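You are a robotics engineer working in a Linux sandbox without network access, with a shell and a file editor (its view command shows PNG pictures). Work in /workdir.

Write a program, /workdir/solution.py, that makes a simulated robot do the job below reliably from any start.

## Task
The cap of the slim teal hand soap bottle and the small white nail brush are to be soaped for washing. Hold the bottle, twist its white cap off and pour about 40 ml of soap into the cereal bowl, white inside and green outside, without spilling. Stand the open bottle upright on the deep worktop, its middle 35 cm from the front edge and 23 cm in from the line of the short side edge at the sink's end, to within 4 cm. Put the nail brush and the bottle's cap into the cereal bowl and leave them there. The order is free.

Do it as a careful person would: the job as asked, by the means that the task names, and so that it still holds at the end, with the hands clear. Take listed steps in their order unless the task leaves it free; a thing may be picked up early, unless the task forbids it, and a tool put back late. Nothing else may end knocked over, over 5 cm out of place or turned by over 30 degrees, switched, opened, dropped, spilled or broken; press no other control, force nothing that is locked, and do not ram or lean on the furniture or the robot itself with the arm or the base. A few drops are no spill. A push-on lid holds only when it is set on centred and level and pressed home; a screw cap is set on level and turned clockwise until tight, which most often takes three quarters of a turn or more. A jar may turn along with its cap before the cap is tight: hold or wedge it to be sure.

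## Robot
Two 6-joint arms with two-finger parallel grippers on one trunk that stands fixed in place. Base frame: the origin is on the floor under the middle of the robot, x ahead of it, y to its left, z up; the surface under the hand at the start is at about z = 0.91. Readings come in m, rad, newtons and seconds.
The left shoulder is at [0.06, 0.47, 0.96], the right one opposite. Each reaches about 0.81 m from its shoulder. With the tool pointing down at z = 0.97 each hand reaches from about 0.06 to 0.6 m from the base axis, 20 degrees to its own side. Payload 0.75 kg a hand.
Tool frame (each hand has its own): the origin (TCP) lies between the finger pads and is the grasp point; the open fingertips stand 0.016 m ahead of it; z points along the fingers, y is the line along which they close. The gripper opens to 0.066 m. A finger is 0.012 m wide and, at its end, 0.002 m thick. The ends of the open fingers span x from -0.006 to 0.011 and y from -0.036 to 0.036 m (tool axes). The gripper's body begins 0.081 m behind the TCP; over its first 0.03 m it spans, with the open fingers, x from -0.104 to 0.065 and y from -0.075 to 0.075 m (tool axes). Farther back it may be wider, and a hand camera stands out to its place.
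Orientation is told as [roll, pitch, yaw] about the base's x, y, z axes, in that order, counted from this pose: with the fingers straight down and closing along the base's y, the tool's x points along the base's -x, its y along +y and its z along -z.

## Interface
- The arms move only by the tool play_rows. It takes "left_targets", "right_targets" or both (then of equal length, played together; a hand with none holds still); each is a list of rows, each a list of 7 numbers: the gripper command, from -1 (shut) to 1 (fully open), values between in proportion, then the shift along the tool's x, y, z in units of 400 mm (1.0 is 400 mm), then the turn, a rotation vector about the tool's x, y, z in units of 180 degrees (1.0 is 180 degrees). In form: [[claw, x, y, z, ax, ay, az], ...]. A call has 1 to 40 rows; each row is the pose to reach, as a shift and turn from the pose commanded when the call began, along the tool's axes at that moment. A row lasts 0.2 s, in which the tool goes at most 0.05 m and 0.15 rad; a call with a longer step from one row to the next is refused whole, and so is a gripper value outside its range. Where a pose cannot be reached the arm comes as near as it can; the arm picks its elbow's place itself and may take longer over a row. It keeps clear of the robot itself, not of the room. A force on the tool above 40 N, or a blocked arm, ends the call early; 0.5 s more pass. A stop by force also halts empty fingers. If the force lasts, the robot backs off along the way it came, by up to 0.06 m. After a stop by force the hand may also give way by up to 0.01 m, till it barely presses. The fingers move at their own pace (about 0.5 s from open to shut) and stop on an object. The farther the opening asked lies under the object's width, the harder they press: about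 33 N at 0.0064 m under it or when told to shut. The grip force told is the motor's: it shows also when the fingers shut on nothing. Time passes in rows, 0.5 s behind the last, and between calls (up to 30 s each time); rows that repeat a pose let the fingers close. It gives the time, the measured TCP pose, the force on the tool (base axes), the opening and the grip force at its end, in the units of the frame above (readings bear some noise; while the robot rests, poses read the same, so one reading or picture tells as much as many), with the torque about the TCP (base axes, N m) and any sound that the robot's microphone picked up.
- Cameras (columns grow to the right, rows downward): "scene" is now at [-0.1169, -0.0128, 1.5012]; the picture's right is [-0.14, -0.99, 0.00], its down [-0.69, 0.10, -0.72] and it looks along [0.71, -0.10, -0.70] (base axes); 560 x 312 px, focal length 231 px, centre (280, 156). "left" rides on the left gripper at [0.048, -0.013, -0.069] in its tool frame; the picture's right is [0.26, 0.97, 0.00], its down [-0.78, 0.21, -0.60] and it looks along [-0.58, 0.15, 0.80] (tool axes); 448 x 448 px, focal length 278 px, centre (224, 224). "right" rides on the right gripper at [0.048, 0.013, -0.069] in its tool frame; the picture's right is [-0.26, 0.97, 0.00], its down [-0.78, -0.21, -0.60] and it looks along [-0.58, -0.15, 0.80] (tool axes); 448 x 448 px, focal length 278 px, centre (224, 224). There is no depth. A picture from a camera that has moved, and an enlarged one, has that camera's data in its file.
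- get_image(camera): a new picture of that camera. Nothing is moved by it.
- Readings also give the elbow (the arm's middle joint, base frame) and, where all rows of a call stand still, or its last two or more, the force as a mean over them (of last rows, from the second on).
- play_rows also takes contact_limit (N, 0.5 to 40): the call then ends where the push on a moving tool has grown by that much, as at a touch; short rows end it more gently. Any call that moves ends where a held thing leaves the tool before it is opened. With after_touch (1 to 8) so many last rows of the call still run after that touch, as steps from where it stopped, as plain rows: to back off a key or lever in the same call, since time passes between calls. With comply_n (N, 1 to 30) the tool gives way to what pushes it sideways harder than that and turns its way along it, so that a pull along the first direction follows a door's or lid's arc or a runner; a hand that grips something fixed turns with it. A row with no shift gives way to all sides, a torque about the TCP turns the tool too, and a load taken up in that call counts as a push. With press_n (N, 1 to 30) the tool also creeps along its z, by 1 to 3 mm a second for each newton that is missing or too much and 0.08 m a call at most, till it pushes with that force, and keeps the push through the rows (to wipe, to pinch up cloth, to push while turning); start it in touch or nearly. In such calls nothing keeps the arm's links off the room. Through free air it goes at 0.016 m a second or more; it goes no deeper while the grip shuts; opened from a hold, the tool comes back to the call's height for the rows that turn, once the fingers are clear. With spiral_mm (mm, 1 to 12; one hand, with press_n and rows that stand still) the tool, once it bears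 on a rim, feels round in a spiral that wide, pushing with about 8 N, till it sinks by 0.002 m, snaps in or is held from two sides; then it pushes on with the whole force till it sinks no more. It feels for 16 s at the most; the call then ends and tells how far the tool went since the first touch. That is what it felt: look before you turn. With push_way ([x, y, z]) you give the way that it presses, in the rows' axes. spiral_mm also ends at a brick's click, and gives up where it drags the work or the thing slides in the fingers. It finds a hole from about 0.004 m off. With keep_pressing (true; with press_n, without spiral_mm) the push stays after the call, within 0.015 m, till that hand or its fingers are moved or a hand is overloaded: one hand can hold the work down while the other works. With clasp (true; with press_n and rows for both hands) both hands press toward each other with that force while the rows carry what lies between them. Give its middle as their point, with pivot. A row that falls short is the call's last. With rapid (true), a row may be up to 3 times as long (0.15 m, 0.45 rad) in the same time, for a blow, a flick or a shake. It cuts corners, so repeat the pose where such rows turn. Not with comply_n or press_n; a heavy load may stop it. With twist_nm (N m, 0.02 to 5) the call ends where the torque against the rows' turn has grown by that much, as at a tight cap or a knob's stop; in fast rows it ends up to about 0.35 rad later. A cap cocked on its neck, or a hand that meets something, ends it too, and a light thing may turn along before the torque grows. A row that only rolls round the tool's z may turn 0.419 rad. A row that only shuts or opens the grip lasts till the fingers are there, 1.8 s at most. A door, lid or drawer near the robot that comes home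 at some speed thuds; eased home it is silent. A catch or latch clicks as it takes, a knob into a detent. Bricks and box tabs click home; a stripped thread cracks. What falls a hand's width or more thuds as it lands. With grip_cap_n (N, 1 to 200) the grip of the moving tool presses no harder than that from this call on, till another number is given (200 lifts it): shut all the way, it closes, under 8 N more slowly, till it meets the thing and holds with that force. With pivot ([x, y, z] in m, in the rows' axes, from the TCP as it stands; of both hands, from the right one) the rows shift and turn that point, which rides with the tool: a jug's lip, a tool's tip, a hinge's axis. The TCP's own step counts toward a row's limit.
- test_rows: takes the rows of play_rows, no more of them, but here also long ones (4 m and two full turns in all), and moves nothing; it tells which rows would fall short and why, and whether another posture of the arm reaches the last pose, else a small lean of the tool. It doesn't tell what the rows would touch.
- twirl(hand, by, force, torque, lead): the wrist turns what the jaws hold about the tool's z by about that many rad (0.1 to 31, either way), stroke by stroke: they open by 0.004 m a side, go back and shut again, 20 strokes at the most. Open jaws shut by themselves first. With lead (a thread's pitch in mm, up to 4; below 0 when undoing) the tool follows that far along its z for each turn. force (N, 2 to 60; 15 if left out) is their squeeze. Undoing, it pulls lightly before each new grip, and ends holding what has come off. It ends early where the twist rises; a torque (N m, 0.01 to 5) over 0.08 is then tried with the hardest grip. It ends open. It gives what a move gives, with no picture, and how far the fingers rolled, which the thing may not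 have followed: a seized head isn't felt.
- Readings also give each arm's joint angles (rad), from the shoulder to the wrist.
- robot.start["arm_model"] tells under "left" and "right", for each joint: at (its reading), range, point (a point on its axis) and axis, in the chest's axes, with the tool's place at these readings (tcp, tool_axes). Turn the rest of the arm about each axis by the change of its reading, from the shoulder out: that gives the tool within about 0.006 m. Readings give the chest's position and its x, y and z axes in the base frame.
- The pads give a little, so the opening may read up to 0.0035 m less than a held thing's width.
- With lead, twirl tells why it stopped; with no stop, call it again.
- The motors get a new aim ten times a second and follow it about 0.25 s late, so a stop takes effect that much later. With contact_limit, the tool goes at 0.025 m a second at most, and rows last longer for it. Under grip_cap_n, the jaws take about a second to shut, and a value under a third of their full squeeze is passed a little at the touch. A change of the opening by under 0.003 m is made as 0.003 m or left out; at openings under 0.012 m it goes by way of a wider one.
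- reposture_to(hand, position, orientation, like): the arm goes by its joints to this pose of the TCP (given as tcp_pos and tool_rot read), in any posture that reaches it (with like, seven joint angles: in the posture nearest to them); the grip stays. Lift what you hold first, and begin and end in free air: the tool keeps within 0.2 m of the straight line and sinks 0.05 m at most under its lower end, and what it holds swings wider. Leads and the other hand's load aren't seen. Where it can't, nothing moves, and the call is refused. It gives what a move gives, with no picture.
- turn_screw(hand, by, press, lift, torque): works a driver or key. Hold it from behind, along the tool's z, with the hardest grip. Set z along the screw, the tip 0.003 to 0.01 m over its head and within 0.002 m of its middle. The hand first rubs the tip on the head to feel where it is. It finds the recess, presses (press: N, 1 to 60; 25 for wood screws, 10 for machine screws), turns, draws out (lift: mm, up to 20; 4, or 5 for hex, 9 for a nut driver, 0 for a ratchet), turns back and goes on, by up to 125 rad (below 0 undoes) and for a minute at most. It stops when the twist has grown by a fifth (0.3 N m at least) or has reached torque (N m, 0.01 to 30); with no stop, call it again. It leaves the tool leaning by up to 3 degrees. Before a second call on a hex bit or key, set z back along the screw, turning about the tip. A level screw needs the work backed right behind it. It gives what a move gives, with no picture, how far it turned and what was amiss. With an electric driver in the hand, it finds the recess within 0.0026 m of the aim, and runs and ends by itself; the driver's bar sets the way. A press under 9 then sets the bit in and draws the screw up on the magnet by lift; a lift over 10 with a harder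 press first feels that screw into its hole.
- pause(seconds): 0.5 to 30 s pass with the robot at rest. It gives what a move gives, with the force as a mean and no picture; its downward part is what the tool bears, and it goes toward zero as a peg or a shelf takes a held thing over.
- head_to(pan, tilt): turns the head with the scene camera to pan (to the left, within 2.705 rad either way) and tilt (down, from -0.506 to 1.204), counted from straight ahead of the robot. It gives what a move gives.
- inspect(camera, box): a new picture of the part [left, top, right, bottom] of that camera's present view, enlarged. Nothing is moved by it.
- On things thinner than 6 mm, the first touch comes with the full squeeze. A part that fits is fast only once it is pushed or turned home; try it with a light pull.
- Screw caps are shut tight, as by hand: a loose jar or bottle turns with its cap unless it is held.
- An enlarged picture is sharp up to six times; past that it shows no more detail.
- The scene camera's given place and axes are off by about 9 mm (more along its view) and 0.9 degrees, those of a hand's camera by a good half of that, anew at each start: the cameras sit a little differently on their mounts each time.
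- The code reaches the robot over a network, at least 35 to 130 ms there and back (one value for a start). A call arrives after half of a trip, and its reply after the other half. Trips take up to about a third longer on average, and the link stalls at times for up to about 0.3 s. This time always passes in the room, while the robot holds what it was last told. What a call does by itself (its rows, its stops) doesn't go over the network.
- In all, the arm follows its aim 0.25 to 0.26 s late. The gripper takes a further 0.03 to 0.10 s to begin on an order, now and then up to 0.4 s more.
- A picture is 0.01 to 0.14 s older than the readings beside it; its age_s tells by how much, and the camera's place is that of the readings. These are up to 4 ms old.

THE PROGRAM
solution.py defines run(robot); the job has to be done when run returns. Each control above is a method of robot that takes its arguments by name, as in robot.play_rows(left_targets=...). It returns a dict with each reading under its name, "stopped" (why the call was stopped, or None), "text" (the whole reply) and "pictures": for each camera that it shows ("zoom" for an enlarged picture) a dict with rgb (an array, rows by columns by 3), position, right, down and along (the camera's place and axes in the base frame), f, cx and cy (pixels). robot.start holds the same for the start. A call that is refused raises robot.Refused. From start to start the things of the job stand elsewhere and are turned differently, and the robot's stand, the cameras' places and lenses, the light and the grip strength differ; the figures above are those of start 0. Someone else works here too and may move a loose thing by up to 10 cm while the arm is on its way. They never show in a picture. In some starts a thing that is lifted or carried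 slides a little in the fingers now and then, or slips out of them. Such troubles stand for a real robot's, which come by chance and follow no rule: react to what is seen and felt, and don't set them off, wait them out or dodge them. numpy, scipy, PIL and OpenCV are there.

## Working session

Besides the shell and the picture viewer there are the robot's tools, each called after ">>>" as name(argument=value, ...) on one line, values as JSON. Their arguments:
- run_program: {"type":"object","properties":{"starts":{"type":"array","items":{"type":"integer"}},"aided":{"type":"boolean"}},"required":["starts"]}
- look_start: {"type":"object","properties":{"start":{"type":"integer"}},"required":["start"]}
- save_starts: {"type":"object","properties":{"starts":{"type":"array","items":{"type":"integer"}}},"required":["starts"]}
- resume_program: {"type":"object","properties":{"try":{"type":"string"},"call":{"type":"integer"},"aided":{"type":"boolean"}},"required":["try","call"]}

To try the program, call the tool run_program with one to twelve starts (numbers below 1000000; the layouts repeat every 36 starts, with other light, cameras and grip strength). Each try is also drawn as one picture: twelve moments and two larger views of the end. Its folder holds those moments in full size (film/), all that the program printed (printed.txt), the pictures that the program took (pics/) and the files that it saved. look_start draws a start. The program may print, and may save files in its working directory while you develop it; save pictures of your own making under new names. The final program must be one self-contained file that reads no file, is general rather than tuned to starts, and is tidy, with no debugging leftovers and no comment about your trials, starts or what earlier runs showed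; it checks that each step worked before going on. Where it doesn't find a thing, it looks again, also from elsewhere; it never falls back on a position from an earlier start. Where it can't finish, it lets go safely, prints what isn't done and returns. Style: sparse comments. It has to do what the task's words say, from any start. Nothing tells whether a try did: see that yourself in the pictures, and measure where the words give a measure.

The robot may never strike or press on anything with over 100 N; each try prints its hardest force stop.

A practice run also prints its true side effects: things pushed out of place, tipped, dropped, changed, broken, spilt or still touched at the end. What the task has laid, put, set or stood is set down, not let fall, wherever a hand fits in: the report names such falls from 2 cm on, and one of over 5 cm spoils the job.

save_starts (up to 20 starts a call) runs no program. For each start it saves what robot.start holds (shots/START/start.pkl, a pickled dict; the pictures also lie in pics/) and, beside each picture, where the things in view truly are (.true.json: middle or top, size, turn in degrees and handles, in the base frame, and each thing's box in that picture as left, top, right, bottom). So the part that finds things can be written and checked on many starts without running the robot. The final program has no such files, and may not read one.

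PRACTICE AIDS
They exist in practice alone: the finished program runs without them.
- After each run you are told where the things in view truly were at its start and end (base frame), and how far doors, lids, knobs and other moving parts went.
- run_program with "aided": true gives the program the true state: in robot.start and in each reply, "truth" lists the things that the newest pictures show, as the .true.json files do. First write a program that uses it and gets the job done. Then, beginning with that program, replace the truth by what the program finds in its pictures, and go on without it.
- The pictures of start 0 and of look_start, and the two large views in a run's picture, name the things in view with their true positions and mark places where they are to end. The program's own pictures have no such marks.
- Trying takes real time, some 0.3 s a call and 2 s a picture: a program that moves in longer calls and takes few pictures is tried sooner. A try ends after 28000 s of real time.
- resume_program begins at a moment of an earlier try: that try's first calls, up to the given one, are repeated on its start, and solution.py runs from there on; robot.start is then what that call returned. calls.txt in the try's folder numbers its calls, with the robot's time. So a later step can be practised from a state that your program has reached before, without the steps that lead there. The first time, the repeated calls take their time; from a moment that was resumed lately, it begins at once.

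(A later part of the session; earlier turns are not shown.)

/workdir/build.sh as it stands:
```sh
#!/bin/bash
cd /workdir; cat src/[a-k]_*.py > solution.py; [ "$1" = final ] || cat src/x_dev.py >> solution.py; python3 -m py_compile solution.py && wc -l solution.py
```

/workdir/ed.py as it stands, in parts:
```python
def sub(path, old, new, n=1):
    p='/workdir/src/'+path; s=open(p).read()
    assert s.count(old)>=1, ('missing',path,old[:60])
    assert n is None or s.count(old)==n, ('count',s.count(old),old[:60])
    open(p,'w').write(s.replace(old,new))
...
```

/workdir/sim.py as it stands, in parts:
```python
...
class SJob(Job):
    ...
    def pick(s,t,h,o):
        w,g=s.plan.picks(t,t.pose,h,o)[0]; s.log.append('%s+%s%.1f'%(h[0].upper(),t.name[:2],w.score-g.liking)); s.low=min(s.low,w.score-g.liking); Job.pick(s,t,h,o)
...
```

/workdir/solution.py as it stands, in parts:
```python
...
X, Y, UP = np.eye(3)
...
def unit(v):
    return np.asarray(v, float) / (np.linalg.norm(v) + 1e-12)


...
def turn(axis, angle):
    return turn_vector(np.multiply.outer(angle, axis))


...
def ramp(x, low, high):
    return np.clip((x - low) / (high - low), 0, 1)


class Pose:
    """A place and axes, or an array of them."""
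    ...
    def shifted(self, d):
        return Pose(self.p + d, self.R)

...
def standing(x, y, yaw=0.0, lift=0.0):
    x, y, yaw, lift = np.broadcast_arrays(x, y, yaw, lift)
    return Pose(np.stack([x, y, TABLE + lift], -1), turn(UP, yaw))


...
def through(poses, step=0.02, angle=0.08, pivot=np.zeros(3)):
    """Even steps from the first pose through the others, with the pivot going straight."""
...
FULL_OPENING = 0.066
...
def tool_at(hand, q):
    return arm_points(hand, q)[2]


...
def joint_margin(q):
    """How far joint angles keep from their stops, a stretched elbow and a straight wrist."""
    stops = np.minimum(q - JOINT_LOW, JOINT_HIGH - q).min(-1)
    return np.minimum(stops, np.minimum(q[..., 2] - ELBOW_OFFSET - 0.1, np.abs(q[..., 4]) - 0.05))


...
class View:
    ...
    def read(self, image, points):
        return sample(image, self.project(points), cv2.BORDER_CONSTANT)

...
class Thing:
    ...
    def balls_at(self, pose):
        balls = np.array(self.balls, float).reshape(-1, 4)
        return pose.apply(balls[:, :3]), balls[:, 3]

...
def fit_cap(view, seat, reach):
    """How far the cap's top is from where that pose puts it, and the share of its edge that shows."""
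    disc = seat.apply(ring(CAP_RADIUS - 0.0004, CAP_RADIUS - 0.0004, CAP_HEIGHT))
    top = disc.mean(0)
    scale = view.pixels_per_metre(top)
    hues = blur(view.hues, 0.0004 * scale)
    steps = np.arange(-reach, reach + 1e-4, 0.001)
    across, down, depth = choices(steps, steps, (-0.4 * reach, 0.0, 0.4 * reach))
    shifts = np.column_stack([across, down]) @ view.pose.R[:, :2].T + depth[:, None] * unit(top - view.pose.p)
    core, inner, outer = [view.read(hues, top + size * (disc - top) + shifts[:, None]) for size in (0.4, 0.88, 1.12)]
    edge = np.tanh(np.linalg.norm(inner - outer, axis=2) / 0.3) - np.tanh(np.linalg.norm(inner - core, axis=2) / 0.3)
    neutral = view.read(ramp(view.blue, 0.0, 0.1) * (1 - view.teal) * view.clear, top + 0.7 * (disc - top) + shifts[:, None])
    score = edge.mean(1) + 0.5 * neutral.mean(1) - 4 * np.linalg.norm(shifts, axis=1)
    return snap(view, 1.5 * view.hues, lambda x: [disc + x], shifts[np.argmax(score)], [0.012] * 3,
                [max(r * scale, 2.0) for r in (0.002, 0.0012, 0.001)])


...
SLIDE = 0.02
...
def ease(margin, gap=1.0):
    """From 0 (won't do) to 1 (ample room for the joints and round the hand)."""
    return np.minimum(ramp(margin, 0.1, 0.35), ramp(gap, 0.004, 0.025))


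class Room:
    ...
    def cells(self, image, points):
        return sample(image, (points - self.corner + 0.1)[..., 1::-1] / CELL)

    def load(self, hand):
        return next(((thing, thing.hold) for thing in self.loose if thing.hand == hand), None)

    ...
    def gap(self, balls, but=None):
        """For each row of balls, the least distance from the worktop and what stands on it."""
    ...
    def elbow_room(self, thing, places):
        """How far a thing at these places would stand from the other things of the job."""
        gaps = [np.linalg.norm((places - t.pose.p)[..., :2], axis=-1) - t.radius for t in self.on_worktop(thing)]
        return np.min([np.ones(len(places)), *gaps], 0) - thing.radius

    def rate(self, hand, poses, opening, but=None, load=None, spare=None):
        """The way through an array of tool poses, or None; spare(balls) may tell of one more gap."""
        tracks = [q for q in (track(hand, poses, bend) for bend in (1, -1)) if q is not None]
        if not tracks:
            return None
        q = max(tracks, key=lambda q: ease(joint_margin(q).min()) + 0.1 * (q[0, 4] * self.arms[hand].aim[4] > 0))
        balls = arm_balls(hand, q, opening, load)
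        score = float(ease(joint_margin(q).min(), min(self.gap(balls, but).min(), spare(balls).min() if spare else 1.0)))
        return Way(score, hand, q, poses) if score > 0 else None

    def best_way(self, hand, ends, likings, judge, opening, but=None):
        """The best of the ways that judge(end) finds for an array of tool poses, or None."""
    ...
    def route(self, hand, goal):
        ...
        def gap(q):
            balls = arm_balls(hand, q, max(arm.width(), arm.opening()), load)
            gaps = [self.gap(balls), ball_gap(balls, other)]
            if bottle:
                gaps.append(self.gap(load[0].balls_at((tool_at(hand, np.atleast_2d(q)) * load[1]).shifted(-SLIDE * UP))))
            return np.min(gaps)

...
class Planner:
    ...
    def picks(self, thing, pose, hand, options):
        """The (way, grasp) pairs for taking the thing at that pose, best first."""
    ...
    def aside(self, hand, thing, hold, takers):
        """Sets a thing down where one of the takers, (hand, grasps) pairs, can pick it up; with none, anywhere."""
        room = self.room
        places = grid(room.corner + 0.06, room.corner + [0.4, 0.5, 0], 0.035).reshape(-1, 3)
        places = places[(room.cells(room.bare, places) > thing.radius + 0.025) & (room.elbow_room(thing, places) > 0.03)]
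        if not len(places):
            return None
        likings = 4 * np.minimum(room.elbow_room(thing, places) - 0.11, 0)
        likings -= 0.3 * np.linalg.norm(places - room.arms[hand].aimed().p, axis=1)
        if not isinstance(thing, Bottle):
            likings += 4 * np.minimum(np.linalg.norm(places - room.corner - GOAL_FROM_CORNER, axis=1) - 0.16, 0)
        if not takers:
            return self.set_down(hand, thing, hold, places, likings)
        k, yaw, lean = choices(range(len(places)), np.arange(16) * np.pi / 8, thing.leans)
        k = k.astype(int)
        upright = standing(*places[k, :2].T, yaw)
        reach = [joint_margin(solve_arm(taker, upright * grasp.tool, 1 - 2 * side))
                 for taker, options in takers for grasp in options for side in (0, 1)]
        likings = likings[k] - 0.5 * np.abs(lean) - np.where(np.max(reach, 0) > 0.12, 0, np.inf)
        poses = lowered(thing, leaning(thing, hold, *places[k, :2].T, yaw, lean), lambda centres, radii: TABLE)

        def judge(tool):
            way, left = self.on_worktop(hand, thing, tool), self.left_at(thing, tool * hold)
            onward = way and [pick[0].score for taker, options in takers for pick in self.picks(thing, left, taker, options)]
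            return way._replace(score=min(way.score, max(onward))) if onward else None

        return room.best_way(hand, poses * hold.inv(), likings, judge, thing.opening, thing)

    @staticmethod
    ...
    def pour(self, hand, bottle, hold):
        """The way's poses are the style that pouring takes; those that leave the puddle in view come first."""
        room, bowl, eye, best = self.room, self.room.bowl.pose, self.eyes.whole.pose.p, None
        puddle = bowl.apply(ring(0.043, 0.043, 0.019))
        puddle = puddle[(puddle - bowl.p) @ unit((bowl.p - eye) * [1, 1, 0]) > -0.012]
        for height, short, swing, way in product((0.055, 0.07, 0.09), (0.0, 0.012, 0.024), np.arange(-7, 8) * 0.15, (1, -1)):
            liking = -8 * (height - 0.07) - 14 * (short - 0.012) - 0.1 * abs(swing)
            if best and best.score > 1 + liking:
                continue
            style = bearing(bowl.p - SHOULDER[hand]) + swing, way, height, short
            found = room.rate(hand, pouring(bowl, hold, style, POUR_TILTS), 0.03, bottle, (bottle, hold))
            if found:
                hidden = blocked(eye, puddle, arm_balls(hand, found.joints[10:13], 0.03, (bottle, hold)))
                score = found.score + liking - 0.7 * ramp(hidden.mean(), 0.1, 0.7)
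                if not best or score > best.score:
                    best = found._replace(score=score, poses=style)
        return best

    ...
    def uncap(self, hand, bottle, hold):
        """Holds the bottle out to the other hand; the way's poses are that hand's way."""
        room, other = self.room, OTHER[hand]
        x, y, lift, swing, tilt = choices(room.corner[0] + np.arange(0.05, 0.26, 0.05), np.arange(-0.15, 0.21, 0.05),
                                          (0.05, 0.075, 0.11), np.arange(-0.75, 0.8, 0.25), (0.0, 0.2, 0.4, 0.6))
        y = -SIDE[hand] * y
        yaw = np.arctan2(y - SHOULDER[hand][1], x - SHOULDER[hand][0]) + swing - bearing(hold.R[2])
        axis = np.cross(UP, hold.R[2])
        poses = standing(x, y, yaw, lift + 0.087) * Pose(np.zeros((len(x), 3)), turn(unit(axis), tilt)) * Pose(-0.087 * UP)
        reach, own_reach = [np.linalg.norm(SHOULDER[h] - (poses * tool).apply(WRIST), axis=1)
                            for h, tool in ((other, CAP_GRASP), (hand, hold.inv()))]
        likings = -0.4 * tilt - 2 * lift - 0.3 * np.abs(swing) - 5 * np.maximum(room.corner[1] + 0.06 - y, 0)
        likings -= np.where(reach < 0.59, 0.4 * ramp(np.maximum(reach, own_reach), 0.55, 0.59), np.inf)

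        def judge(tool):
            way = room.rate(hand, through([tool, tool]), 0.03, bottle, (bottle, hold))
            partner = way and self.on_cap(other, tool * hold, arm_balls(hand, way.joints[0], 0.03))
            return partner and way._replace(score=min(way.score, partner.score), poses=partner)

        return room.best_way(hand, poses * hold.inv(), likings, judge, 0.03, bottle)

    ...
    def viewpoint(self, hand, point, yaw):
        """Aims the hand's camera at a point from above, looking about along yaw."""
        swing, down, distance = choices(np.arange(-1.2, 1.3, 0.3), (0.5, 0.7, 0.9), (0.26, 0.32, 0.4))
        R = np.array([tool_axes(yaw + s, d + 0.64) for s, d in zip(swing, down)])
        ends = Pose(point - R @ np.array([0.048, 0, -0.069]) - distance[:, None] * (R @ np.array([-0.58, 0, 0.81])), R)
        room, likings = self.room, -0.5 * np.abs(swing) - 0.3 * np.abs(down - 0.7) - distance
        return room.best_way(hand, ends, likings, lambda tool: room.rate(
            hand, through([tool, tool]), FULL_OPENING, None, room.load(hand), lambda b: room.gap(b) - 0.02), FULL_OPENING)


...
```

```bash
cd /workdir; sed -n 301,600p src/j_job*; cat src/x_dev.py
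```

```text
        for slack in (0.25, 2.0):
            least = max(scores.values(), default=0) - slack
            takers = [(hand, [g for g in options if scores.get((hand, g.kind), -9) > least]) for hand in HANDS]
            way = self.plan.aside(thing.hand, thing, thing.hold, takers if scores else [(thing.hand, thing.grasps)])
            if way:
                return way

    def fetch(self, thing, finish, options):
        """Gets the thing into a hand that can finish with it, by way of the worktop if need be; gives that way."""
        for relays in range(3):
            if not thing.hand:
                self.find(thing)
            scores = self.takers(thing, finish, options)
            if not scores:
                raise Trouble(f"no hand has a way to finish with the {thing.name}")
            enough = min(max(scores.values()) - 0.3, 0.1) - relays
            if not thing.hand:
                self.pick(thing, *self.choose_pick(thing, {key for key in scores if scores[key] > enough}, scores))
            way = any(thing.held_by == g.kind for g in options) and finish(thing.hand, thing, thing.hold)
            relay = not (way and way.score > enough) and self.relay(thing, options, scores)
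            if way and not relay:
                return way
            if not relay:
                break
            self.put_down(thing, relay)
        raise Trouble(f"the {thing.name} can't be brought where it has to go")

    def choose_pick(self, thing, finishing, scores):
        """A free hand and its grasps: such as can finish, or else any that lift the thing."""
        picks = [pick for hand in self.free_hands() for pick in self.plan.picks(thing, thing.pose, hand, thing.grasps)]
        if not picks:
            raise Trouble(f"no hand has a way to take the {thing.name}")

        def worth(pick):
            way, key = pick[0], (pick[0].hand, pick[1].kind)
            return min(way.score, 0.6) * 2 + (1 + 0.5 * scores[key] if key in finishing else 0) + 0.1 * way.score

        way, grasp = max(picks, key=worth)
        direct = (way.hand, grasp.kind) in finishing
        return way.hand, [g for g in thing.grasps if not direct or (way.hand, g.kind) in finishing]

    # ------------------------------------------------------------ the cap

    def reach_cap(self, hand, seat):
        """Brings the open fingers down to the cap by sight; gives the tool's pose there in the holder's frame."""
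        body = self.body
        self.arms[hand].way_out = [seat.backed(0.06)]
        for reach, back in ((0.025, 0.025), (0.005, 0.01)):
            body.settle(hand)
            shift, share = fit_cap(self.eyes.look(hand), seat * CAP_GRASP.inv() * CAP_SEAT, reach)
            if share < 0.4:
                raise Trouble("the cap can't be seen on the bottle")
            seat = seat.shifted(shift)
            body.move(hand, seat.backed(back + 0.015), seat.backed(back), step=0.008)
        return self.arms[OTHER[hand]].pose().inv() * seat

    def twist_off(self, hand, seat_in_holder):
        body, arm, holder = self.body, self.arms[hand], self.arms[OTHER[hand]]

        def rolled(angle, back=0.0):
            return (seat * Pose(np.zeros(3), turn(UP, angle))).backed(back)

        def apart():
            return (holder.pose().p - arm.pose().p) @ seat.R[:, 2]

        for stroke in range(8):
            seat = (holder.pose() * seat_in_holder).backed(min(0.001 * stroke, 0.003))
            body.move(hand, rolled(CAP_STROKE), step=0.005, angle=0.14)
            arm.way_out = [rolled(CAP_STROKE, 0.06)]
            body.settle(hand)
            if not 0.021 < body.set_grip(hand, 0.0) < 0.03:
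                raise Trouble("the fingers didn't shut well on the cap")
            body.move(hand, rolled(-CAP_STROKE, 0.001), angle=0.12)
            arm.way_out = [rolled(-CAP_STROKE, 0.06)]
            if stroke >= 2:
                before = apart()
                body.move(hand, rolled(-CAP_STROKE, 0.024), step=0.006)
                if apart() - before > 0.012 and arm.width() > 0.021:
                    return
                if arm.width() < 0.021:
                    raise Trouble("the fingers slid off the cap")
                body.move(hand, rolled(-CAP_STROKE))
            body.set_grip(hand, CAP_OPENING)
        raise Trouble("the cap doesn't come off")

    def uncap(self):
        body, bottle = self.body, self.bottle
        self.fetch(bottle, self.plan.pour, POURING_GRASPS)
        holder, hand = bottle.hand, OTHER[bottle.hand]
        way = self.plan.uncap(holder, bottle, bottle.hold)
        if not way:
            bottle.held_by = None
            raise Trouble("there is no room to unscrew the cap")
        self.park(hand)
        self.go(holder, way.joints[0])
        body.settle(holder)
        body.hold_still(holder)
        self.check_seat()
        body.set_grip(hand, 0.054)
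        self.go(hand, way.poses.joints[0])
        try:
            self.twist_off(hand, self.reach_cap(hand, way.poses.poses))
        except Trouble:
            bottle.held_by = None
            raise
        bottle.lose_cap()
        self.cap.taken(hand, CAP_GRASP.inv() * CAP_SEAT, self.cap.grasps[0].kind, self.arms[hand].width())
        self.leave(hand)

    # ------------------------------------------------------------ the soap

    def soap_poured(self, spout):
        """The millilitres in the bowl; where the bottle hides the puddle, it is tipped farther back."""
        self.check_hold(self.bottle)
        ml = self.finder.gauge(self.bottle)
        if ml is None:
            spout.tip(30 * DEGREE)
            ml = self.finder.gauge(self.bottle)
        if ml is None:
            raise Trouble("the puddle can't be watched")
        return ml

    def pour(self):
        """The soap is slow to show, so it is poured in dashes that get smaller, and measured after each."""
        body, bottle = self.body, self.bottle
        self.park(*HANDS)
        self.find(self.bowl)
        way = self.fetch(bottle, self.plan.pour, POURING_GRASPS)
        self.park(OTHER[bottle.hand])
        self.go(bottle.hand, way.joints[0])
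        self.watch_things(bottle.hand, way.joints)
        self.check_seat()
        spout = Spout(body, bottle, self.bowl.pose, way.poses)
        spout.tip(45 * DEGREE)
        body.settle(bottle.hand, 0.003)
        self.poured = self.soap_poured(spout)
        self.flow_tilt -= 3 * DEGREE
        while self.poured < DOSE_ML - 2 and self.flow_tilt < POUR_TILTS[-1]:
            self.flow_tilt += DEGREE * np.interp(self.poured, [0.5, 2, 13, 28], [2.0, 1.0, 0.6, 0.25])
            spout.dip(self.flow_tilt)
            self.poured = self.soap_poured(spout)
        spout.tip(spout.tilt - 10 * DEGREE)
        body.call("pause", seconds=2.0)
        self.poured = self.soap_poured(spout)
        spout.tip(0.0)
        body.call("pause", seconds=1.5)
        if self.poured < DOSE_ML - 5:
            raise Trouble("too little soap comes out")

    # ------------------------------------------------------------ putting things in their places

    def goal(self):
        return self.room.corner + GOAL_FROM_CORNER

    def goal_crowded(self):
        """Whether the bottle at its place would hem in a thing that has yet to be taken."""
        return any(span(thing.pose.p, self.goal()) < 0.15 for thing in self.room.standing_things(self.bottle))

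    def stand_bottle(self):
        bottle, finish = self.bottle, self.plan.to_goal
        way = bottle.hand and bottle.held_by and not self.goal_crowded() and finish(bottle.hand, bottle, bottle.hold)
        if bottle.hand and not (way and way.score > 0.1):
            relay = self.relay(bottle, BODY_GRASPS, self.takers(bottle, finish, BODY_GRASPS))
            if relay:
                return self.put_down(bottle, relay)
        self.put_down(bottle, way or self.fetch(bottle, finish, BODY_GRASPS))
        self.park(*HANDS)
        self.find(bottle)

    def sink(self, thing):
        """Lays a thing in the bowl."""
        body, finder = self.body, self.finder
        way = self.fetch(thing, self.plan.into_bowl, thing.grasps)
        hand, planned = thing.hand, self.bowl.pose.p
        self.park(OTHER[hand])
        self.go(hand, way.joints[0])
        body.settle(hand)
        self.check_hold(thing)
        if not (finder.follow_rim(self.eyes.look(hand)) or finder.follow_rim(finder.close_up(self.bowl, planned))):
            self.bowl.astray = True
            raise Trouble("the bowl isn't where it was")
        poses = way.poses.shifted(self.bowl.pose.p - planned)
        self.arms[hand].way_out = [poses[0]]
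        body.move(hand, poses[0], poses[-1].shifted(0.012 * UP))
        body.settle(hand, 0.002, 2)
        body.move(hand, poses[-1], step=0.005)
        self.check_hold(thing)
        thing.hand = None
        body.set_grip(hand, thing.loose_opening)
        self.check_sunk(thing, hand, poses[-1] * thing.hold)

    def check_sunk(self, thing, hand, let_go_at):
        """Backs out of the bowl and looks whether the thing lies in it."""
        def views():
            yield self.eyes.look(hand)
            self.park(hand)
            yield self.finder.close_up(self.bowl, self.bowl.pose.p)
            for other in self.free_hands():
                yield self.look_from_hand(other, self.bowl.pose.p + 0.02 * UP)

        thing.sunk_at, thing.pose = self.plan.sunk_at(thing, let_go_at), None
        self.leave(hand)
        if not any(view and lies_in_soap(view, self.bowl.pose, thing) for view in views()):
            thing.sunk_at = None
            thing.fall()
            raise Trouble(f"the {thing.name} doesn't show in the bowl")

    def check_result(self):
        self.park(*HANDS)
        self.review()
        self.find(self.bottle)
        self.checked = self.bottle_placed()

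    # ------------------------------------------------------------ the order of things

    def bottle_placed(self):
        bottle = self.bottle
        return not bottle.capped and not bottle.hand and bottle.pose and span(bottle.pose.p, self.goal()) < 0.032

    def undone(self):
        """What is left to do, as (words, step) pairs: those that go in order, and those that don't."""
        bottle, cap, brush = self.bottle, self.cap, self.brush
        first = [("looking round", not self.ready, self.prepare),
                 ("unscrewing the cap", bottle.capped, self.uncap),
                 ("pouring the soap", self.poured < DOSE_ML - 5, self.pour)]
        later = [("standing the bottle in its place", bottle, self.stand_bottle),
                 ("putting the cap in the bowl", cap, lambda: self.sink(cap)),
                 ("putting the nail brush in the bowl", brush, lambda: self.sink(brush))]
        later = [entry for entry in later if not (self.bottle_placed() if entry[1] is bottle else entry[1].sunk_at)]
        later.sort(key=lambda entry: (not entry[1].hand, entry[1] is bottle and self.ready and self.goal_crowded()))
        if not later and not self.checked:
            later = [("checking the result", None, self.check_result)]
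        return [(words, step) for words, due, step in first if due], [(words, step) for words, _, step in later]

    def recover(self):
        """Lets go of what isn't properly held and backs both hands out."""
        for hand in sorted(HANDS, key=lambda h: self.bottle.hand == h):
            arm, load = self.arms[hand], self.room.load(hand)
            lost = load and arm.width() < LEAST_WIDTH and load[0]
            if lost:
                lost.pose, lost.hand = self.plan.left_at(lost, arm.pose() * lost.hold), None
                lost.fall()
            if not self.room.load(hand) and arm.opening() < LEAST_WIDTH:
                self.body.set_grip(hand, 0.054)
            if not arm.in_step:
                self.body.reposture(hand, arm.joints())
            self.leave(hand)
            if lost and lost is not self.bottle and span(lost.pose.p, self.bowl.pose.p) < RIM_RADIUS:
                self.check_sunk(lost, hand, lost.pose)

    def withdraw(self, hand):
        """Sets down what the hand still holds and takes it out of the way."""
        load = self.room.load(hand)
        way = load and self.plan.aside(hand, *load, takers=())
        if way:
            self.put_down(load[0], way)
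        self.park(hand)

    def attempt(self, words, *steps):
        try:
            self.recover()
            for step in steps:
                step()
            return True
        except Trouble as trouble:
            print(f"Trouble in {words}: {trouble}")
            return False

    def run(self):
        failures = Counter()
        for _ in range(40):
            first, later = self.undone()
            steps = [step for step in first[:1] or later if failures[step[0]] < ATTEMPTS]
            if not steps:
                break
            words, step = min(steps, key=lambda step: failures[step[0]] // 2)
            failures[words] += not self.attempt(words, *[self.review] * self.ready, step)
        for hand in sorted(HANDS * 2, key=lambda h: self.bottle.hand != h):
            self.attempt("taking the hands away", lambda: self.withdraw(hand))
        for words, _ in sum(self.undone(), []):
            print("Not done:", words)


def run(robot):
    Job(robot).run()


# ======== development logging ========
import pickle, time, traceback, builtins
np.set_printoptions(suppress=True, linewidth=200, precision=3)
NAMES = {'bottle': 'hand soap bottle', 'cap': 'lid', 'nail brush': 'nail brush', 'bowl': 'cereal bowl'}
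DEV = dict(n=0, truth={}, job=None, log=[], when={}, text=[], limit=900, share=0, score=0)
class Abort(BaseException): pass
def say(*a):
    j = DEV['job']; DEV['text'].append(' '.join(['[%3d %5.1f]' % (DEV['n'], j.body.state['time_s'])] + [str(x) for x in a]))
def print(*a):
    say('##', *a); builtins.print('%.0f' % DEV['job'].body.state['time_s'], *[str(x)[:110] for x in a])
def tr(name): return DEV['truth'].get(NAMES[name])
def err(thing, pose):
    t = tr(thing.name)
    if not t or not pose: return ''
    return 'err %s yaw %.0f' % (np.round((pose.p - t['centre'])[:2] * 1000), np.degrees(wrap(pose.yaw() - np.radians(t['yaw']), np.pi)) if len(thing.yaws) > 1 else 0)
_call = Body.call
def call(self, control, **kw):
    if self.state['time_s'] > DEV['limit']: raise Abort()
    DEV['n'] += 1
    r = _call(self, control, **kw)
    j = DEV['job']
    if r.get('stopped') or 'out of reach' in r.get('text', '') or 'sound' in r or 'heard' in r.get('text',''):
        say('!!', control, r.get('stopped'), r.get('sound'), [l for l in r['text'].split('\n') if not l.startswith(('left_', 'right_', 'chest', 'head', 'time'))])
    for h in HANDS:
        w = r.get(h + '_width'); load = j.room.load(h)
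        if w is not None and load and abs(w - DEV.get('w' + h, w)) > 0.001: say('   width', h, load[0].name, DEV['w' + h], '->', w)
        if w is not None: DEV['w' + h] = w
    if control in ('get_image', 'inspect'):
        for t in r.get('truth', []):
            if t['name'] == 'deep worktop': DEV['top'] = t.get('top') or t.get('centre')
            if t['name'] in NAMES.values():
                th = next(x for x in (j.bottle, j.cap, j.brush, j.bowl) if NAMES[x.name] == t['name'])
                old = DEV['truth'].get(t['name']); DEV['truth'][t['name']] = dict(t, n=DEV['n'])
                hand = th.hand or (th is j.cap and j.bottle.capped and j.bottle.hand)
                if th.hand:
                    P = j.arms[th.hand].pose(); mid = {'bottle': .081, 'cap': .0075, 'nail brush': .019}[th.name]
                    d = (np.array(t['centre']) - (P * th.hold).apply(mid * UP)) @ P.R * 1000
                    tilt = np.degrees(np.arccos(np.clip((P * th.hold).R[2, 2], -1, 1)))
                    last = DEV['when'].get(th.name)
                    if last is None or np.abs(last - d).max() > 2.5:
                        say('   held', th.name, 'off (tool axes)', np.round(d), 'tilt true/own', t['tilt'], round(tilt), 'w', j.arms[th.hand].width()); DEV['when'][th.name] = d
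                elif old and not hand and th.name not in DEV['when'] and (np.abs(np.array(old['centre']) - t['centre']).max() > 0.003 or abs(old['tilt'] - t['tilt']) > 3):
                    say('   MOVED', th.name, old['centre'], '->', t['centre'], 'yaw', old['yaw'], t['yaw'], 'tilt', t['tilt'])
                elif not hand and th.name in DEV['when']:
                    del DEV['when'][th.name]; say('   left', th.name, t['centre'], 'yaw', t['yaw'], 'tilt', t['tilt'], 'meant', (th.pose or th.sunk_at).p)
    return r
Body.call = call
def wrapped(cls, name, fmt=None, pre=None):
    f = getattr(cls, name)
    def g(self, *a, **k):
        if pre: pre(self, *a)
        elif not fmt: say('>', name, *[getattr(x, 'name', x if isinstance(x, str) else '%.2f' % x.score if isinstance(x, Way) else '') for x in a])
        r = f(self, *a, **k)
        if fmt: fmt(self, r, *a)
        return r
    setattr(cls, name, g)
for n in ('prepare', 'pick', 'put_down', 'uncap', 'pour', 'stand_bottle', 'sink', 'check_result'): wrapped(Job, n)
_search, _fit, _fitcap = search, fit_standing, fit_cap
def search(*a):
    r = _search(*a); DEV['score'] = r[0]; return r
def fit_standing(*a):
    r = _fit(*a); DEV['share'], DEV['fit'] = r[1], r[0]; return r
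def keep(kind, view, **k):
    DEV['log'].append(dict(kind=kind, n=DEV['n'], rgb=view.rgb.astype(np.uint8), f=view.f, centre=view.centre, pose=(view.pose.p, view.pose.R), close=view.close,
                           tint=view.tint, truth=dict(DEV['truth']), **k))
_grade = View.grade
def grade(self, tint):
    self.tint = tint; return _grade(self, tint)
View.grade = grade
def fit_cap(view, seat, reach):
    r = _fitcap(view, seat, reach); t = tr('cap')
    say('   cap shift', np.round(r[0] @ seat.R * 1000, 1), 'share %.2f' % r[1], 'err', t and np.round((seat.apply(.0075 * UP) + r[0] - t['centre']) @ seat.R * 1000))
    keep('cap', view, reach=reach, seat=(seat.p, seat.R), shift=r[0]); return r
def _spot(self, r, view, thing, near, reach, least=0):
    e = err(thing, DEV['fit']); t = tr(thing.name)
    if view.close or not r or (t and span(r.p, t['centre']) > 0.012) or span(r.p, near) > 0.015:
        say('   spot' if reach else '   respot', thing.name, 'hand' if view.close else 'head', 'OK' if r else 'no', 'score %.2f share %.2f' % (DEV['score'], DEV['share']), 'shift', np.round((DEV['fit'].p - near)[:2] * 1000), e)
        keep('spot', view, thing=thing.name, near=near, reach=reach, fit=(DEV['fit'].p, DEV['fit'].R), ok=bool(r), capped=DEV['job'].bottle.capped)
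    if LEVEL and view.close and r and reach and thing.name == 'bottle' and thing.capped and not DEV.get('before'):
        DEV['before'] = level_shot(DEV['job'], min(HANDS, key=lambda h: np.linalg.norm(DEV['job'].arms[h].pose().p - view.pose.p)), view, r, 'before')
wrapped(Finder, 'spot', _spot)
wrapped(Finder, 'respot', lambda self, r, view, thing: _spot(self, r, view, thing, thing.pose.p, 0))
wrapped(Finder, 'strayed', lambda self, r, thing, old: (r is None or r > STILL) and say('   strayed', thing.name, r))
wrapped(Finder, 'vacated', lambda self, r, view, thing: r and say('   VACATED', thing.name, 'hand' if view.close else 'head'))
def _rim(self, r, view):
    if view.close or not r: say('   rim', 'hand' if view.close else 'head', r, 'share %.2f' % DEV['share'], err(self.room.bowl, DEV['fit']))
    keep('rim', view, fit=(DEV['fit'].p, DEV['fit'].R))
wrapped(Finder, 'follow_rim', _rim)
def _gauge(self, r, b):
    say('   gauge', r and round(r, 1), 'dip %.1f' % DEV.get('dip', 0), 'rim %.2f z %.1f' % (DEV['share'], DEV['rimz']))
wrapped(Finder, 'gauge', _gauge)
_held = fit_held
def fit_held(view, clear, thing, tool):
    r = _held(view, clear, thing, tool)
    say('   seat', np.round((r[0].apply(thing.middle) - thing.hold.apply(thing.middle)) * 1000), 'deg %.0f' % np.degrees(rot_vector(r[0].R @ thing.hold.R.T)[1]), 'sure %.2f' % r[1])
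    keep('held', view, thing=thing.name, tool=(tool.p, tool.R), hold=(thing.hold.p, thing.hold.R), fit=(r[0].p, r[0].R), capped=thing.capped)
    return r
_lies = lies_in_soap
def lies_in_soap(view, bowl, thing):
    r = _lies(view, bowl, thing); say('   in soap', thing.name, 'hand' if view.close else 'head', r)
    keep('sunk', view, thing=thing.name, fit=(bowl.p, bowl.R), at=(thing.sunk_at.p, thing.sunk_at.R)); return r
wrapped(Job, 'calibrate', lambda self, r, h: say('   zero', h, np.round(np.degrees(self.arms[h].zero), 1), 'mount', np.round(self.eyes.mount[h].p * 1000, 1)))
wrapped(Body, 'set_grip', lambda self, r, h, w: say('   grip', h, w, r, 'lag', np.round((self.arms[h].pose().p - self.arms[h].aimed().p) * 1000)))
wrapped(Spout, 'dip', lambda self, r, t: DEV.update(dip=np.degrees(t)))
def true_corner():
    t = DEV.get('top'); return np.array([t[0] - .39, t[1] - .65, .91]) if t else np.zeros(3)
def _errs(self, r):
    say('   errors corner', np.round((self.room.corner - true_corner())[:2] * 1000), *[t.name + ' ' + err(t, t.pose) for t in (self.bowl, self.bottle, self.brush)], 'head', np.round(self.eyes.mount['scene'].p * 1000, 1))
wrapped(Job, 'survey', _errs); wrapped(Job, 'align_head', _errs)
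_fitrim = fit_rim
def fit_rim(view, bowl):
    r = _fitrim(view, bowl); DEV['share'] = r[1]; DEV['rimz'] = (r[0].p[2] - TABLE) * 1000; keep('rim', view, fit=(r[0].p, r[0].R)); return r
def _move(self, r, hand, *poses):
    import sys
    f = sys._getframe(2)
    if f.f_code.co_name == 'lower':
        say('   down', np.round((self.arms[hand].aimed().p - f.f_locals['tool'].p)[2] * 1000), 'lag', np.round((self.arms[hand].pose().p - self.arms[hand].aimed().p) * 1000, 1))
wrapped(Body, 'move', _move)
def level_shot(job, hand, v, pose, tag):
    c = v.project(pose.apply(.07 * UP)); h = 0.1 * v.pixels_per_metre(pose.apply(.07 * UP)); c = np.clip(c, h, 448 - h)
    z = job.eyes.placed(hand, View(job.body.call('inspect', camera=hand, box=[*(c - h).tolist(), *(c + h).tolist()])['pictures']['zoom']))
    keep('level', z, tag=tag, thing='bottle', capped=job.bottle.capped, fit=(pose.p, pose.R)); return True
def level_after(job):
    b = job.bottle
    k = [(abs(wrap(b.pose.yaw() + f - bearing(b.pose.p - SHOULDER[h]))), h, b.pose.yaw() + f) for h in HANDS for f in (0, np.pi)]
    _, hand, yaw = min(k)
    v = job.look_from_hand(hand, b.pose.apply(b.middle), yaw)
    if v: level_shot(job, hand, v, job.finder.spot(v, b, b.pose.p, 0.03) or b.pose, 'after')
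    job.park(hand)
def run(robot):
    job = DEV['job'] = Job(robot)
    try:
        job.run()
        keep('end', job.eyes.zoom(job.bowl.pose.p + 0.04 * UP, 0.3), fit=(job.bowl.pose.p, job.bowl.pose.R)); job.eyes.look('scene')
        say('END poured', job.poured, 'goal', job.goal(), {k: (t['centre'], t['tilt']) for k, t in DEV['truth'].items()})
        builtins.print('END %.0f s, poured %.1f' % (job.body.state['time_s'], job.poured), 'off goal %.0f' % (1000 * span(np.array(tr('bottle')['centre']), true_corner() + GOAL_FROM_CORNER)) if tr('bottle') else '')
        if LEVEL and not job.bottle.hand: level_after(job)
    except BaseException as e:
        say(traceback.format_exc()); builtins.print('CRASH', repr(e))
    pickle.dump(DEV['log'], open('log.pkl', 'wb')); open('dev.txt', 'w').write('\n'.join(DEV['text']) + '\n')
LEVEL = True
```

```bash
cd /workdir; cp -r src old/src031; cat ed.py; cat > /tmp/e.py <<'EOF'
import sys; sys.path.insert(0,'/workdir')
from ed import *
sub('f_find', """    neutral = view.read(ramp(view.blue, 0.0, 0.1) * (1 - view.teal) * view.clear, top + 0.7 * (disc - top) + shifts[:, None])
    score = edge.mean(1) + 0.5 * neutral.mean(1) - 4 * np.linalg.norm(shifts, axis=1)
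""", """    whiteness = ramp(view.blue, 0.0, 0.1) * (1 - view.teal) * view.clear
    white = view.read(whiteness, top + 0.7 * (disc - top) + shifts[:, None])
    score = edge.mean(1) + 0.5 * white.mean(1) - 4 * np.linalg.norm(shifts, axis=1)
""")
sub('g_room', """        score = float(ease(joint_margin(q).min(), min(self.gap(balls, but).min(), spare(balls).min() if spare else 1.0)))
""", """        gap = min(self.gap(balls, but).min(), spare(balls).min() if spare else 1.0)
        score = float(ease(joint_margin(q).min(), gap))
""")
sub('g_room', """                gaps.append(self.gap(load[0].balls_at((tool_at(hand, np.atleast_2d(q)) * load[1]).shifted(-SLIDE * UP))))
""", """                slid = (tool_at(hand, np.atleast_2d(q)) * load[1]).shifted(-SLIDE * UP)
                gaps.append(self.gap(load[0].balls_at(slid)))
""")
sub('h_plan', """        places = places[(room.cells(room.bare, places) > thing.radius + 0.025) & (room.elbow_room(thing, places) > 0.03)]
""", """        places = places[room.cells(room.bare, places) > thing.radius + 0.025]
        places = places[room.elbow_room(thing, places) > 0.03]
""")
sub('h_plan', """            onward = way and [pick[0].score for taker, options in takers for pick in self.picks(thing, left, taker, options)]
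""", """            onward = way and [pick.score for taker in takers for pick, _ in self.picks(thing, left, *taker)]
""")
sub('h_plan', """        for height, short, swing, way in product((0.055, 0.07, 0.09), (0.0, 0.012, 0.024), np.arange(-7, 8) * 0.15, (1, -1)):
""", """        swings = np.arange(-7, 8) * 0.15
        for height, short, swing, way in product((0.055, 0.07, 0.09), (0.0, 0.012, 0.024), swings, (1, -1)):
""")
sub('h_plan', """        axis = np.cross(UP, hold.R[2])
        poses = standing(x, y, yaw, lift + 0.087) * Pose(np.zeros((len(x), 3)), turn(unit(axis), tilt)) * Pose(-0.087 * UP)
""", """        tipped = Pose(np.zeros((len(x), 3)), turn(unit(np.cross(UP, hold.R[2])), tilt))
        poses = standing(x, y, yaw, lift + 0.087) * tipped * Pose(-0.087 * UP)
""")
sub('h_plan', """        return room.best_way(hand, ends, likings, lambda tool: room.rate(
            hand, through([tool, tool]), FULL_OPENING, None, room.load(hand), lambda b: room.gap(b) - 0.02), FULL_OPENING)
""", """
        def judge(tool):
            return room.rate(hand, through([tool, tool]), FULL_OPENING, None, room.load(hand),
                             lambda balls: room.gap(balls) - 0.02)

        return room.best_way(hand, ends, likings, judge, FULL_OPENING)
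""")
EOF
python3 /tmp/e.py; awk 'length>120{print FILENAME": "FNR": "length}' src/[a-k]_*; ./build.sh; python3 -m pyflakes solution.py 2>&1 | head; sed -n 1,200p sim.py | head -120
```

```text
def sub(path, old, new, n=1):
    p='/workdir/src/'+path; s=open(p).read()
    assert s.count(old)>=1, ('missing',path,old[:60])
    assert n is None or s.count(old)==n, ('count',s.count(old),old[:60])
    open(p,'w').write(s.replace(old,new))
def between(path, a, b, new):
    p='/workdir/src/'+path; s=open(p).read()
    i=s.index(a); j=s.index(b,i)
    open(p,'w').write(s[:i]+new+s[j:])
src/f_find.py: 197: 125
src/g_room.py: 124: 121
src/g_room.py: 156: 121
src/h_plan.py: 78: 121
src/h_plan.py: 97: 125
src/h_plan.py: 146: 125
src/h_plan.py: 181: 123
src/h_plan.py: 212: 122
2212 solution.py
python3.13: No module named pyflakes
"""Plan-level simulation: kinematic body, true sight."""
import pickle,glob,time,sys,builtins
src=''.join(open(f).read() for f in sorted(glob.glob('/workdir/src/[a-k]_*.py'))); exec(compile(src,'sol','exec'),globals())
np.set_printoptions(suppress=True,linewidth=190,precision=2)
L=pickle.load(open('layouts.pkl','rb'))
def mk(d):
    v=View.__new__(View); v.__dict__.update(d); v.pose=Pose(*v.pose); v.close=False; return v
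D={int(r.split('start')[1]):{k:mk(d) for k,d in V.items()} for r,T,V in pickle.load(open('sc.pkl','rb'))}
class FArm(Arm):
    def __init__(s,h): s.hand=h; s.aim=PARK.copy(); s.grip=1.; s.way_out=[]; s.in_step=True; s.w=.066
    def pose(s): return s.aimed()
    def width(s): return s.w
class FBody(Body):
    def __init__(s): s.arms={h:FArm(h) for h in HANDS}; s.rows=0
    def play(s,h,path): s.arms[h].aim=np.array(path[-1]); s.rows+=len(path)+3
    def reposture(s,h,q): s.arms[h].aim=np.array(q)
    def settle(s,*a): s.rows+=8
    def call(s,*a,**k): pass
    def set_grip(s,h,w): a=s.arms[h]; a.grip=2*w/FULL_OPENING-1; a.w=max(w,.027); return a.w
class FFinder:
    looks=0
    def moved(s,*a): s.looks+=1; return False
    def hold_of(s,b): return None
    def close_up(s,*a): return None
    def spot(s,v,t,*a): return t.pose
    def respot(s,v,t): return t.pose
    def from_head(s,t,*a): return t.pose
    def follow_rim(s,v): return True
    def strayed(s,*a): return 0.
class SJob(Job):
    def __init__(s,i,seed=None):
        s.body=FBody(); s.arms=s.body.arms; s.log=[]; s.low=9
        s.bowl,s.bottle,s.cap,s.brush=Bowl(),Bottle(),Cap(),Brush(); room=s.room=Room(s.arms,s.bowl,[s.bottle,s.cap,s.brush])
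        def put(l): s.bowl.pose=standing(*l['bowl']); s.bottle.pose=standing(*l['bottle'],np.radians(l['byaw'])); s.brush.pose=standing(*l['brush'],np.radians(l['nyaw']))
        j=i if i in D else 0
        put(L[j]); v=D[j]['scene']; v.grade(worktop_tint(v)); room.chart(v,np.r_[L[j]['corner'],TABLE]); room.corner=np.r_[L[i]['corner'],TABLE]; put(L[i])
        class E:
            whole=v
            def look(h): return 1
        s.eyes=E; s.plan=Planner(room,E); s.finder=FFinder(); s.ready=True; s.checked=False; s.poured=0; s.flow_tilt=1.2; s.note=''
        if seed:
            rng=np.random.default_rng(seed*100+i); t=[s.bowl,s.bottle,s.brush][(seed+i)%3]
            for _ in range(200):
                d=heading(rng.uniform(0,7))*rng.uniform(.05,.1); p=(t.pose.p+d)[None]
                if room.elbow_room(t,p)[0]>.02 and room.cells(room.bare,p)[0]>t.radius+.01 and (t is s.bottle or span(p[0],s.goal())>t.radius+.05) and p[0,0]<room.corner[0]+.42:
                    t.pose=standing(*p[0,:2],t.pose.yaw()+rng.uniform(-.2,.2)); s.note='%s->%s'%(t.name[:4],p[0,:2]); break
    def reach_cap(s,h,seat): s.body.move(h,seat); s.arms[h].way_out=[seat.backed(.06)]
    def twist_off(s,h,x): s.body.set_grip(h,0); s.body.rows+=150
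    def soap_poured(s,sp): return max(s.poured,(np.degrees(s.flow_tilt)-87)*10)
    def lower(s,h,tool): s.body.move(h,tool); return tool
    def check_sunk(s,t,h,at):
        t.sunk_at,t.pose=s.plan.sunk_at(t,at),None; s.leave(h); m=at.apply(t.middle)
        s.log.append('f%.0f/r%.0f'%((m[2]-t.middle[2]-TABLE-WALL_HEIGHT[0])*1000,span(m,s.bowl.pose.p)*1000))
    def pick(s,t,h,o):
        w,g=s.plan.picks(t,t.pose,h,o)[0]; s.log.append('%s+%s%.1f'%(h[0].upper(),t.name[:2],w.score-g.liking)); s.low=min(s.low,w.score-g.liking); Job.pick(s,t,h,o)
    def put_down(s,t,w): s.log.append('-%s%.1f'%(t.name[:2],w.score)); Job.put_down(s,t,w)
    def fetch(s,t,f,o):
        w=Job.fetch(s,t,f,o); s.log.append('%s%s%.1f'%(t.hand[0],f.__name__[:4],w.score)); return w
def one(a):
    global print
    i,seed=a; j=SJob(i,seed); t0=time.process_time(); out=[]
    print=lambda *a: (j.log.append('['+' '.join(a).replace('Trouble in ','')[:90]+']'), out.append(a))
    try: j.run()
    except Exception as e:
        import traceback; j.log.append(traceback.format_exc()); out.append(['Not done'])
    bad=any('Not done' in a[0] for a in out)
    return ('FAIL' if bad else 'warn' if out else 'ok  '),'%2d/%d %s cpu%.0f t%.0f looks%d off%.0f | '%(i,seed,j.note,time.process_time()-t0,j.body.rows*.2,j.finder.looks,span(j.bottle.pose.p,j.goal())*1000)+' '.join(j.log)
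if __name__=='__main__':
    from multiprocessing import Pool
    seeds=[int(x) for x in sys.argv[1].split(',')]; starts=[int(x) for x in sys.argv[2].split(',')] if len(sys.argv)>2 else range(36)
    with Pool(2) as p:
        for r in p.imap(one,[(i,s) for s in seeds for i in starts]): builtins.print(*r,flush=True)Traceback (most recent call last):
  File "/tmp/e.py", line 3, in <module>
    sub('f_find', """    neutral = view.read(ramp(view.blue, 0.0, 0.1) * (1 - view.teal) * view.clear, top + 0.7 * (disc - top) + shifts[:, None])
    ~~~^^^^^^^^^^^^^^^^^^^^^^^^^^^^^^^^^^^^^^^^^^^^^^^^^^^^^^^^^^^^^^^^^^^^^^^^^^^^^^^^^^^^^^^^^^^^^^^^^^^^^^^^^^^^^^^^^^^^^^^^^^^^^^^^^^^^^^^^^^^
        score = edge.mean(1) + 0.5 * neutral.mean(1) - 4 * np.linalg.norm(shifts, axis=1)
        ^^^^^^^^^^^^^^^^^^^^^^^^^^^^^^^^^^^^^^^^^^^^^^^^^^^^^^^^^^^^^^^^^^^^^^^^^^^^^^^^^
    ...<2 lines>...
        score = edge.mean(1) + 0.5 * white.mean(1) - 4 * np.linalg.norm(shifts, axis=1)
        ^^^^^^^^^^^^^^^^^^^^^^^^^^^^^^^^^^^^^^^^^^^^^^^^^^^^^^^^^^^^^^^^^^^^^^^^^^^^^^^
    """)
    ^^^^
  File "/workdir/ed.py", line 2, in sub
    p='/workdir/src/'+path; s=open(p).read()
                              ~~~~^^^
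FileNotFoundError: [Errno 2] No such file or directory: '/workdir/src/f_find'
```

```bash
cd /workdir; sed -i "s/sub('f_find'/sub('f_find.py'/; s/sub('g_room'/sub('g_room.py'/; s/sub('h_plan'/sub('h_plan.py'/" /tmp/e.py; python3 /tmp/e.py; awk 'length>120{print FILENAME": "FNR": "length}' src/[a-k]_*; ./build.sh; export OMP_NUM_THREADS=1; timeout 560 python3 sim.py 0,1 > sim01.txt; cut -c1-4 sim01.txt | sort | uniq -c; grep -v '^ok' sim01.txt | cut -c1-400
```

```text
2221 solution.py
      2 FAIL
     70 ok  
FAIL  2/1 bowl->[ 0.66 -0.04] cpu12 t322 looks37 off20 | L+bo1.0 -bo0.9 R+bo1.0 rpour0.6 rpour0.6 -bo0.9 [putting the cap in the bowl: no hand has a way to finish with the cap] [putting the cap in the bowl: no hand has a way to finish with the cap] R+bo1.0 -bo1.0 R+bo1.0 rto_g-0.3 -bo-0.3 R+na0.4 -na0.7 R+na0.9 rinto-1.3 f36/r25 [putting the cap in the bowl: no hand has a way to finish with the ca
FAIL 26/1 bowl->[0.69 0.  ] cpu11 t170 looks14 off0 | L+bo1.0 lpour-0.3 lpour-0.3 -bo1.0 [putting the cap in the bowl: no hand has a way to finish with the cap] [putting the cap in the bowl: no hand has a way to finish with the cap] [putting the nail brush in the bowl: no hand has a way to finish with the nail brush] [putting the nail brush in the bowl: no hand has a way to finish with the nail br
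```

```bash
cd /workdir; grep -H "MOVED" runs/02[2-9]*/dev.txt runs/03*/dev.txt 2>/dev/null | awk '{print}' | cut -c1-190 | awk -F: '!s[$1]++' | head -50; grep FAIL sim0.txt sim1.txt | cut -c1-150; ls runs | tail -3
```

```text
runs/022_start0/dev.txt:[269 348.0]    MOVED cap [0.355, -0.146, 0.925] -> [0.358, -0.147, 0.925] yaw 96.0 100.0 tilt 0
runs/022_start1/dev.txt:[245 287.1]    MOVED cap [0.378, -0.143, 0.925] -> [0.381, -0.139, 0.925] yaw 176.0 176.0 tilt 0
runs/022_start11/dev.txt:[ 73  92.5]    MOVED cap [0.534, -0.012, 1.096] -> [0.537, -0.01, 1.068] yaw 175.0 175.0 tilt 0
runs/022_start13/dev.txt:[ 69  86.8]    MOVED bowl [0.429, -0.211, 0.944] -> [0.499, -0.232, 0.944] yaw 31.0 33.0 tilt 0
runs/022_start21/dev.txt:[ 76  95.7]    MOVED cap [0.618, 0.107, 1.096] -> [0.621, 0.102, 1.068] yaw 112.0 112.0 tilt 0
runs/022_start24/dev.txt:[240 278.4]    MOVED cap [0.426, -0.243, 0.925] -> [0.437, -0.246, 0.925] yaw -73.0 -71.0 tilt 0
runs/022_start26/dev.txt:[230 281.1]    MOVED nail brush [0.436, 0.257, 0.929] -> [0.443, 0.32, 0.929] yaw -152.0 -147.0 tilt 0
runs/022_start28/dev.txt:[265 300.6]    MOVED cap [0.401, 0.031, 0.929] -> [0.396, 0.036, 0.931] yaw 135.0 138.0 tilt 27
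runs/022_start3/dev.txt:[ 70  91.0]    MOVED cap [0.594, -0.136, 1.095] -> [0.595, -0.135, 1.068] yaw 61.0 61.0 tilt 0
runs/023_start3/dev.txt:[ 87 115.1]    MOVED cap [0.595, -0.137, 1.1] -> [0.595, -0.135, 1.068] yaw 60.0 60.0 tilt 0
runs/024_start11/dev.txt:[ 87  95.0]    MOVED cap [0.589, -0.07, 1.124] -> [0.531, -0.014, 1.068] yaw 123.0 175.0 tilt 0
runs/024_start13/dev.txt:[277 296.1]    MOVED bowl [0.429, -0.211, 0.944] -> [0.428, -0.202, 0.944] yaw 31.0 32.0 tilt 0
runs/024_start19/dev.txt:[268 301.8]    MOVED nail brush [0.417, 0.212, 0.929] -> [0.313, 0.113, 0.929] yaw 138.0 -90.0 tilt 0
runs/024_start2/dev.txt:[298 332.5]    MOVED nail brush [0.35, 0.166, 0.929] -> [0.39, 0.215, 0.924] yaw -81.0 43.0 tilt 90
runs/024_start21/dev.txt:[ 82  97.2]    MOVED cap [0.621, 0.136, 1.127] -> [0.624, 0.135, 1.068] yaw 114.0 114.0 tilt 0
runs/024_start29/dev.txt:[ 96 113.7]    MOVED cap [0.373, -0.011, 1.119] -> [0.376, -0.013, 1.068] yaw -173.0 -174.0 tilt 0
runs/024_start34/dev.txt:[297 340.1]    MOVED nail brush [0.326, 0.265, 0.929] -> [0.317, 0.138, 0.929] yaw -118.0 90.0 tilt 0
runs/024_start9/dev.txt:[334 326.7]    MOVED cap [0.363, -0.119, 0.925] -> [0.359, -0.116, 0.926] yaw -40.0 -32.0 tilt 0
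runs/027_start12/dev.txt:[317 385.8]    MOVED cap [0.442, -0.113, 0.925] -> [0.451, -0.112, 0.925] yaw 52.0 46.0 tilt 0
runs/027_start16/dev.txt:[ 83  98.9]    MOVED cap [0.648, -0.15, 1.126] -> [0.649, -0.15, 1.068] yaw -111.0 -111.0 tilt 0
runs/027_start17/dev.txt:[333 380.7]    MOVED nail brush [0.398, 0.104, 0.929] -> [0.313, 0.114, 0.929] yaw 4.0 -89.0 tilt 0
runs/027_start18/dev.txt:[301 390.6]    MOVED nail brush [0.478, 0.175, 0.929] -> [0.393, 0.108, 0.929] yaw 51.0 -134.0 tilt 0
runs/027_start25/dev.txt:[ 83 104.2]    MOVED cap [0.593, 0.103, 1.125] -> [0.598, 0.094, 1.068] yaw 113.0 112.0 tilt 0
runs/028_start15/dev.txt:[109 113.7]    MOVED cap [0.31, 0.187, 1.128] -> [0.314, 0.187, 1.068] yaw 88.0 88.0 tilt 0
runs/028_start17/dev.txt:[ 58  70.7]    MOVED bowl [0.384, -0.129, 0.944] -> [0.405, -0.05, 0.944] yaw 18.0 23.0 tilt 0
runs/028_start30/dev.txt:[ 83  94.6]    MOVED cap [0.404, -0.133, 1.126] -> [0.405, -0.134, 1.068] yaw -89.0 -90.0 tilt 0
runs/028_start31/dev.txt:[248 334.5]    MOVED nail brush [0.397, 0.172, 0.929] -> [0.349, 0.148, 0.929] yaw 126.0 -134.0 tilt 0
runs/028_start32/dev.txt:[ 78  91.2]    MOVED cap [0.595, -0.166, 1.131] -> [0.596, -0.165, 1.068] yaw -111.0 -112.0 tilt 0
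runs/028_start33/dev.txt:[246 312.2]    MOVED cap [0.333, -0.208, 0.93] -> [0.334, -0.212, 0.931] yaw 5.0 3.0 tilt 26
runs/028_start35/dev.txt:[217 272.3]    MOVED nail brush [0.367, 0.278, 0.929] -> [0.416, 0.327, 0.929] yaw -56.0 -60.0 tilt 0
runs/028_start47/dev.txt:[117 125.0]    MOVED cap [0.595, -0.069, 1.129] -> [0.54, -0.015, 1.068] yaw 128.0 175.0 tilt 0
runs/028_start57/dev.txt:[ 81  95.8]    MOVED cap [0.654, 0.17, 1.126] -> [0.656, 0.169, 1.068] yaw -180.0 -180.0 tilt 0
runs/030_start30/dev.txt:[279 355.6]    MOVED cap [0.627, -0.212, 0.928] -> [0.623, -0.212, 0.925] yaw -102.0 -97.0 tilt 0
runs/030_start35/dev.txt:[246 327.5]    MOVED cap [0.477, 0.009, 0.93] -> [0.474, 0.011, 0.929] yaw -54.0 -47.0 tilt 15
runs/030_start36/dev.txt:[254 329.3]    MOVED nail brush [0.459, 0.239, 0.929] -> [0.351, 0.143, 0.929] yaw -154.0 45.0 tilt 0
runs/030_start38/dev.txt:[253 335.6]    MOVED nail brush [0.35, 0.166, 0.929] -> [0.355, 0.141, 0.929] yaw -81.0 45.0 tilt 0
runs/030_start39/dev.txt:[174 243.0]    MOVED cap [0.407, -0.045, 0.929] -> [0.951, -0.587, 1.115] yaw 131.0 -66.0 tilt 0
runs/030_start41/dev.txt:[255 312.1]    MOVED cap [0.466, -0.261, 0.925] -> [0.472, -0.266, 0.925] yaw 166.0 160.0 tilt 0
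runs/030_start46/dev.txt:[215 295.3]    MOVED cap [0.372, 0.068, 0.929] -> [0.373, 0.072, 0.93] yaw 133.0 133.0 tilt 26
sim1.txt:FAIL  2/1 bowl->[ 0.66 -0.04] cpu13 t313 looks37 off20 | L+bo1.0 -bo0.9 R+bo1.0 rpour0.6 rpour0.6 -bo0.9 [putting the cap in the bowl: no han
sim1.txt:FAIL 26/1 bowl->[0.69 0.  ] cpu11 t156 looks12 off0 | L+bo1.0 lpour-0.3 lpour-0.3 -bo1.0 [putting the cap in the bowl: no hand has a way to f
sim1.txt:FAIL 29/2 bott->[ 0.68 -0.01] cpu3 t0 looks0 off52 | [unscrewing the cap: no hand has a way to take the bottle] [unscrewing the cap: no hand 
sim1.txt:FAIL  3/3 bowl->[0.41 0.05] cpu16 t198 looks22 off0 | R+bo1.0 rpour0.7 rpour0.7 linto0.8 f12 -bo0.9 [putting the nail brush in the bowl: no h
030_start46
030_start49
030_start50
```

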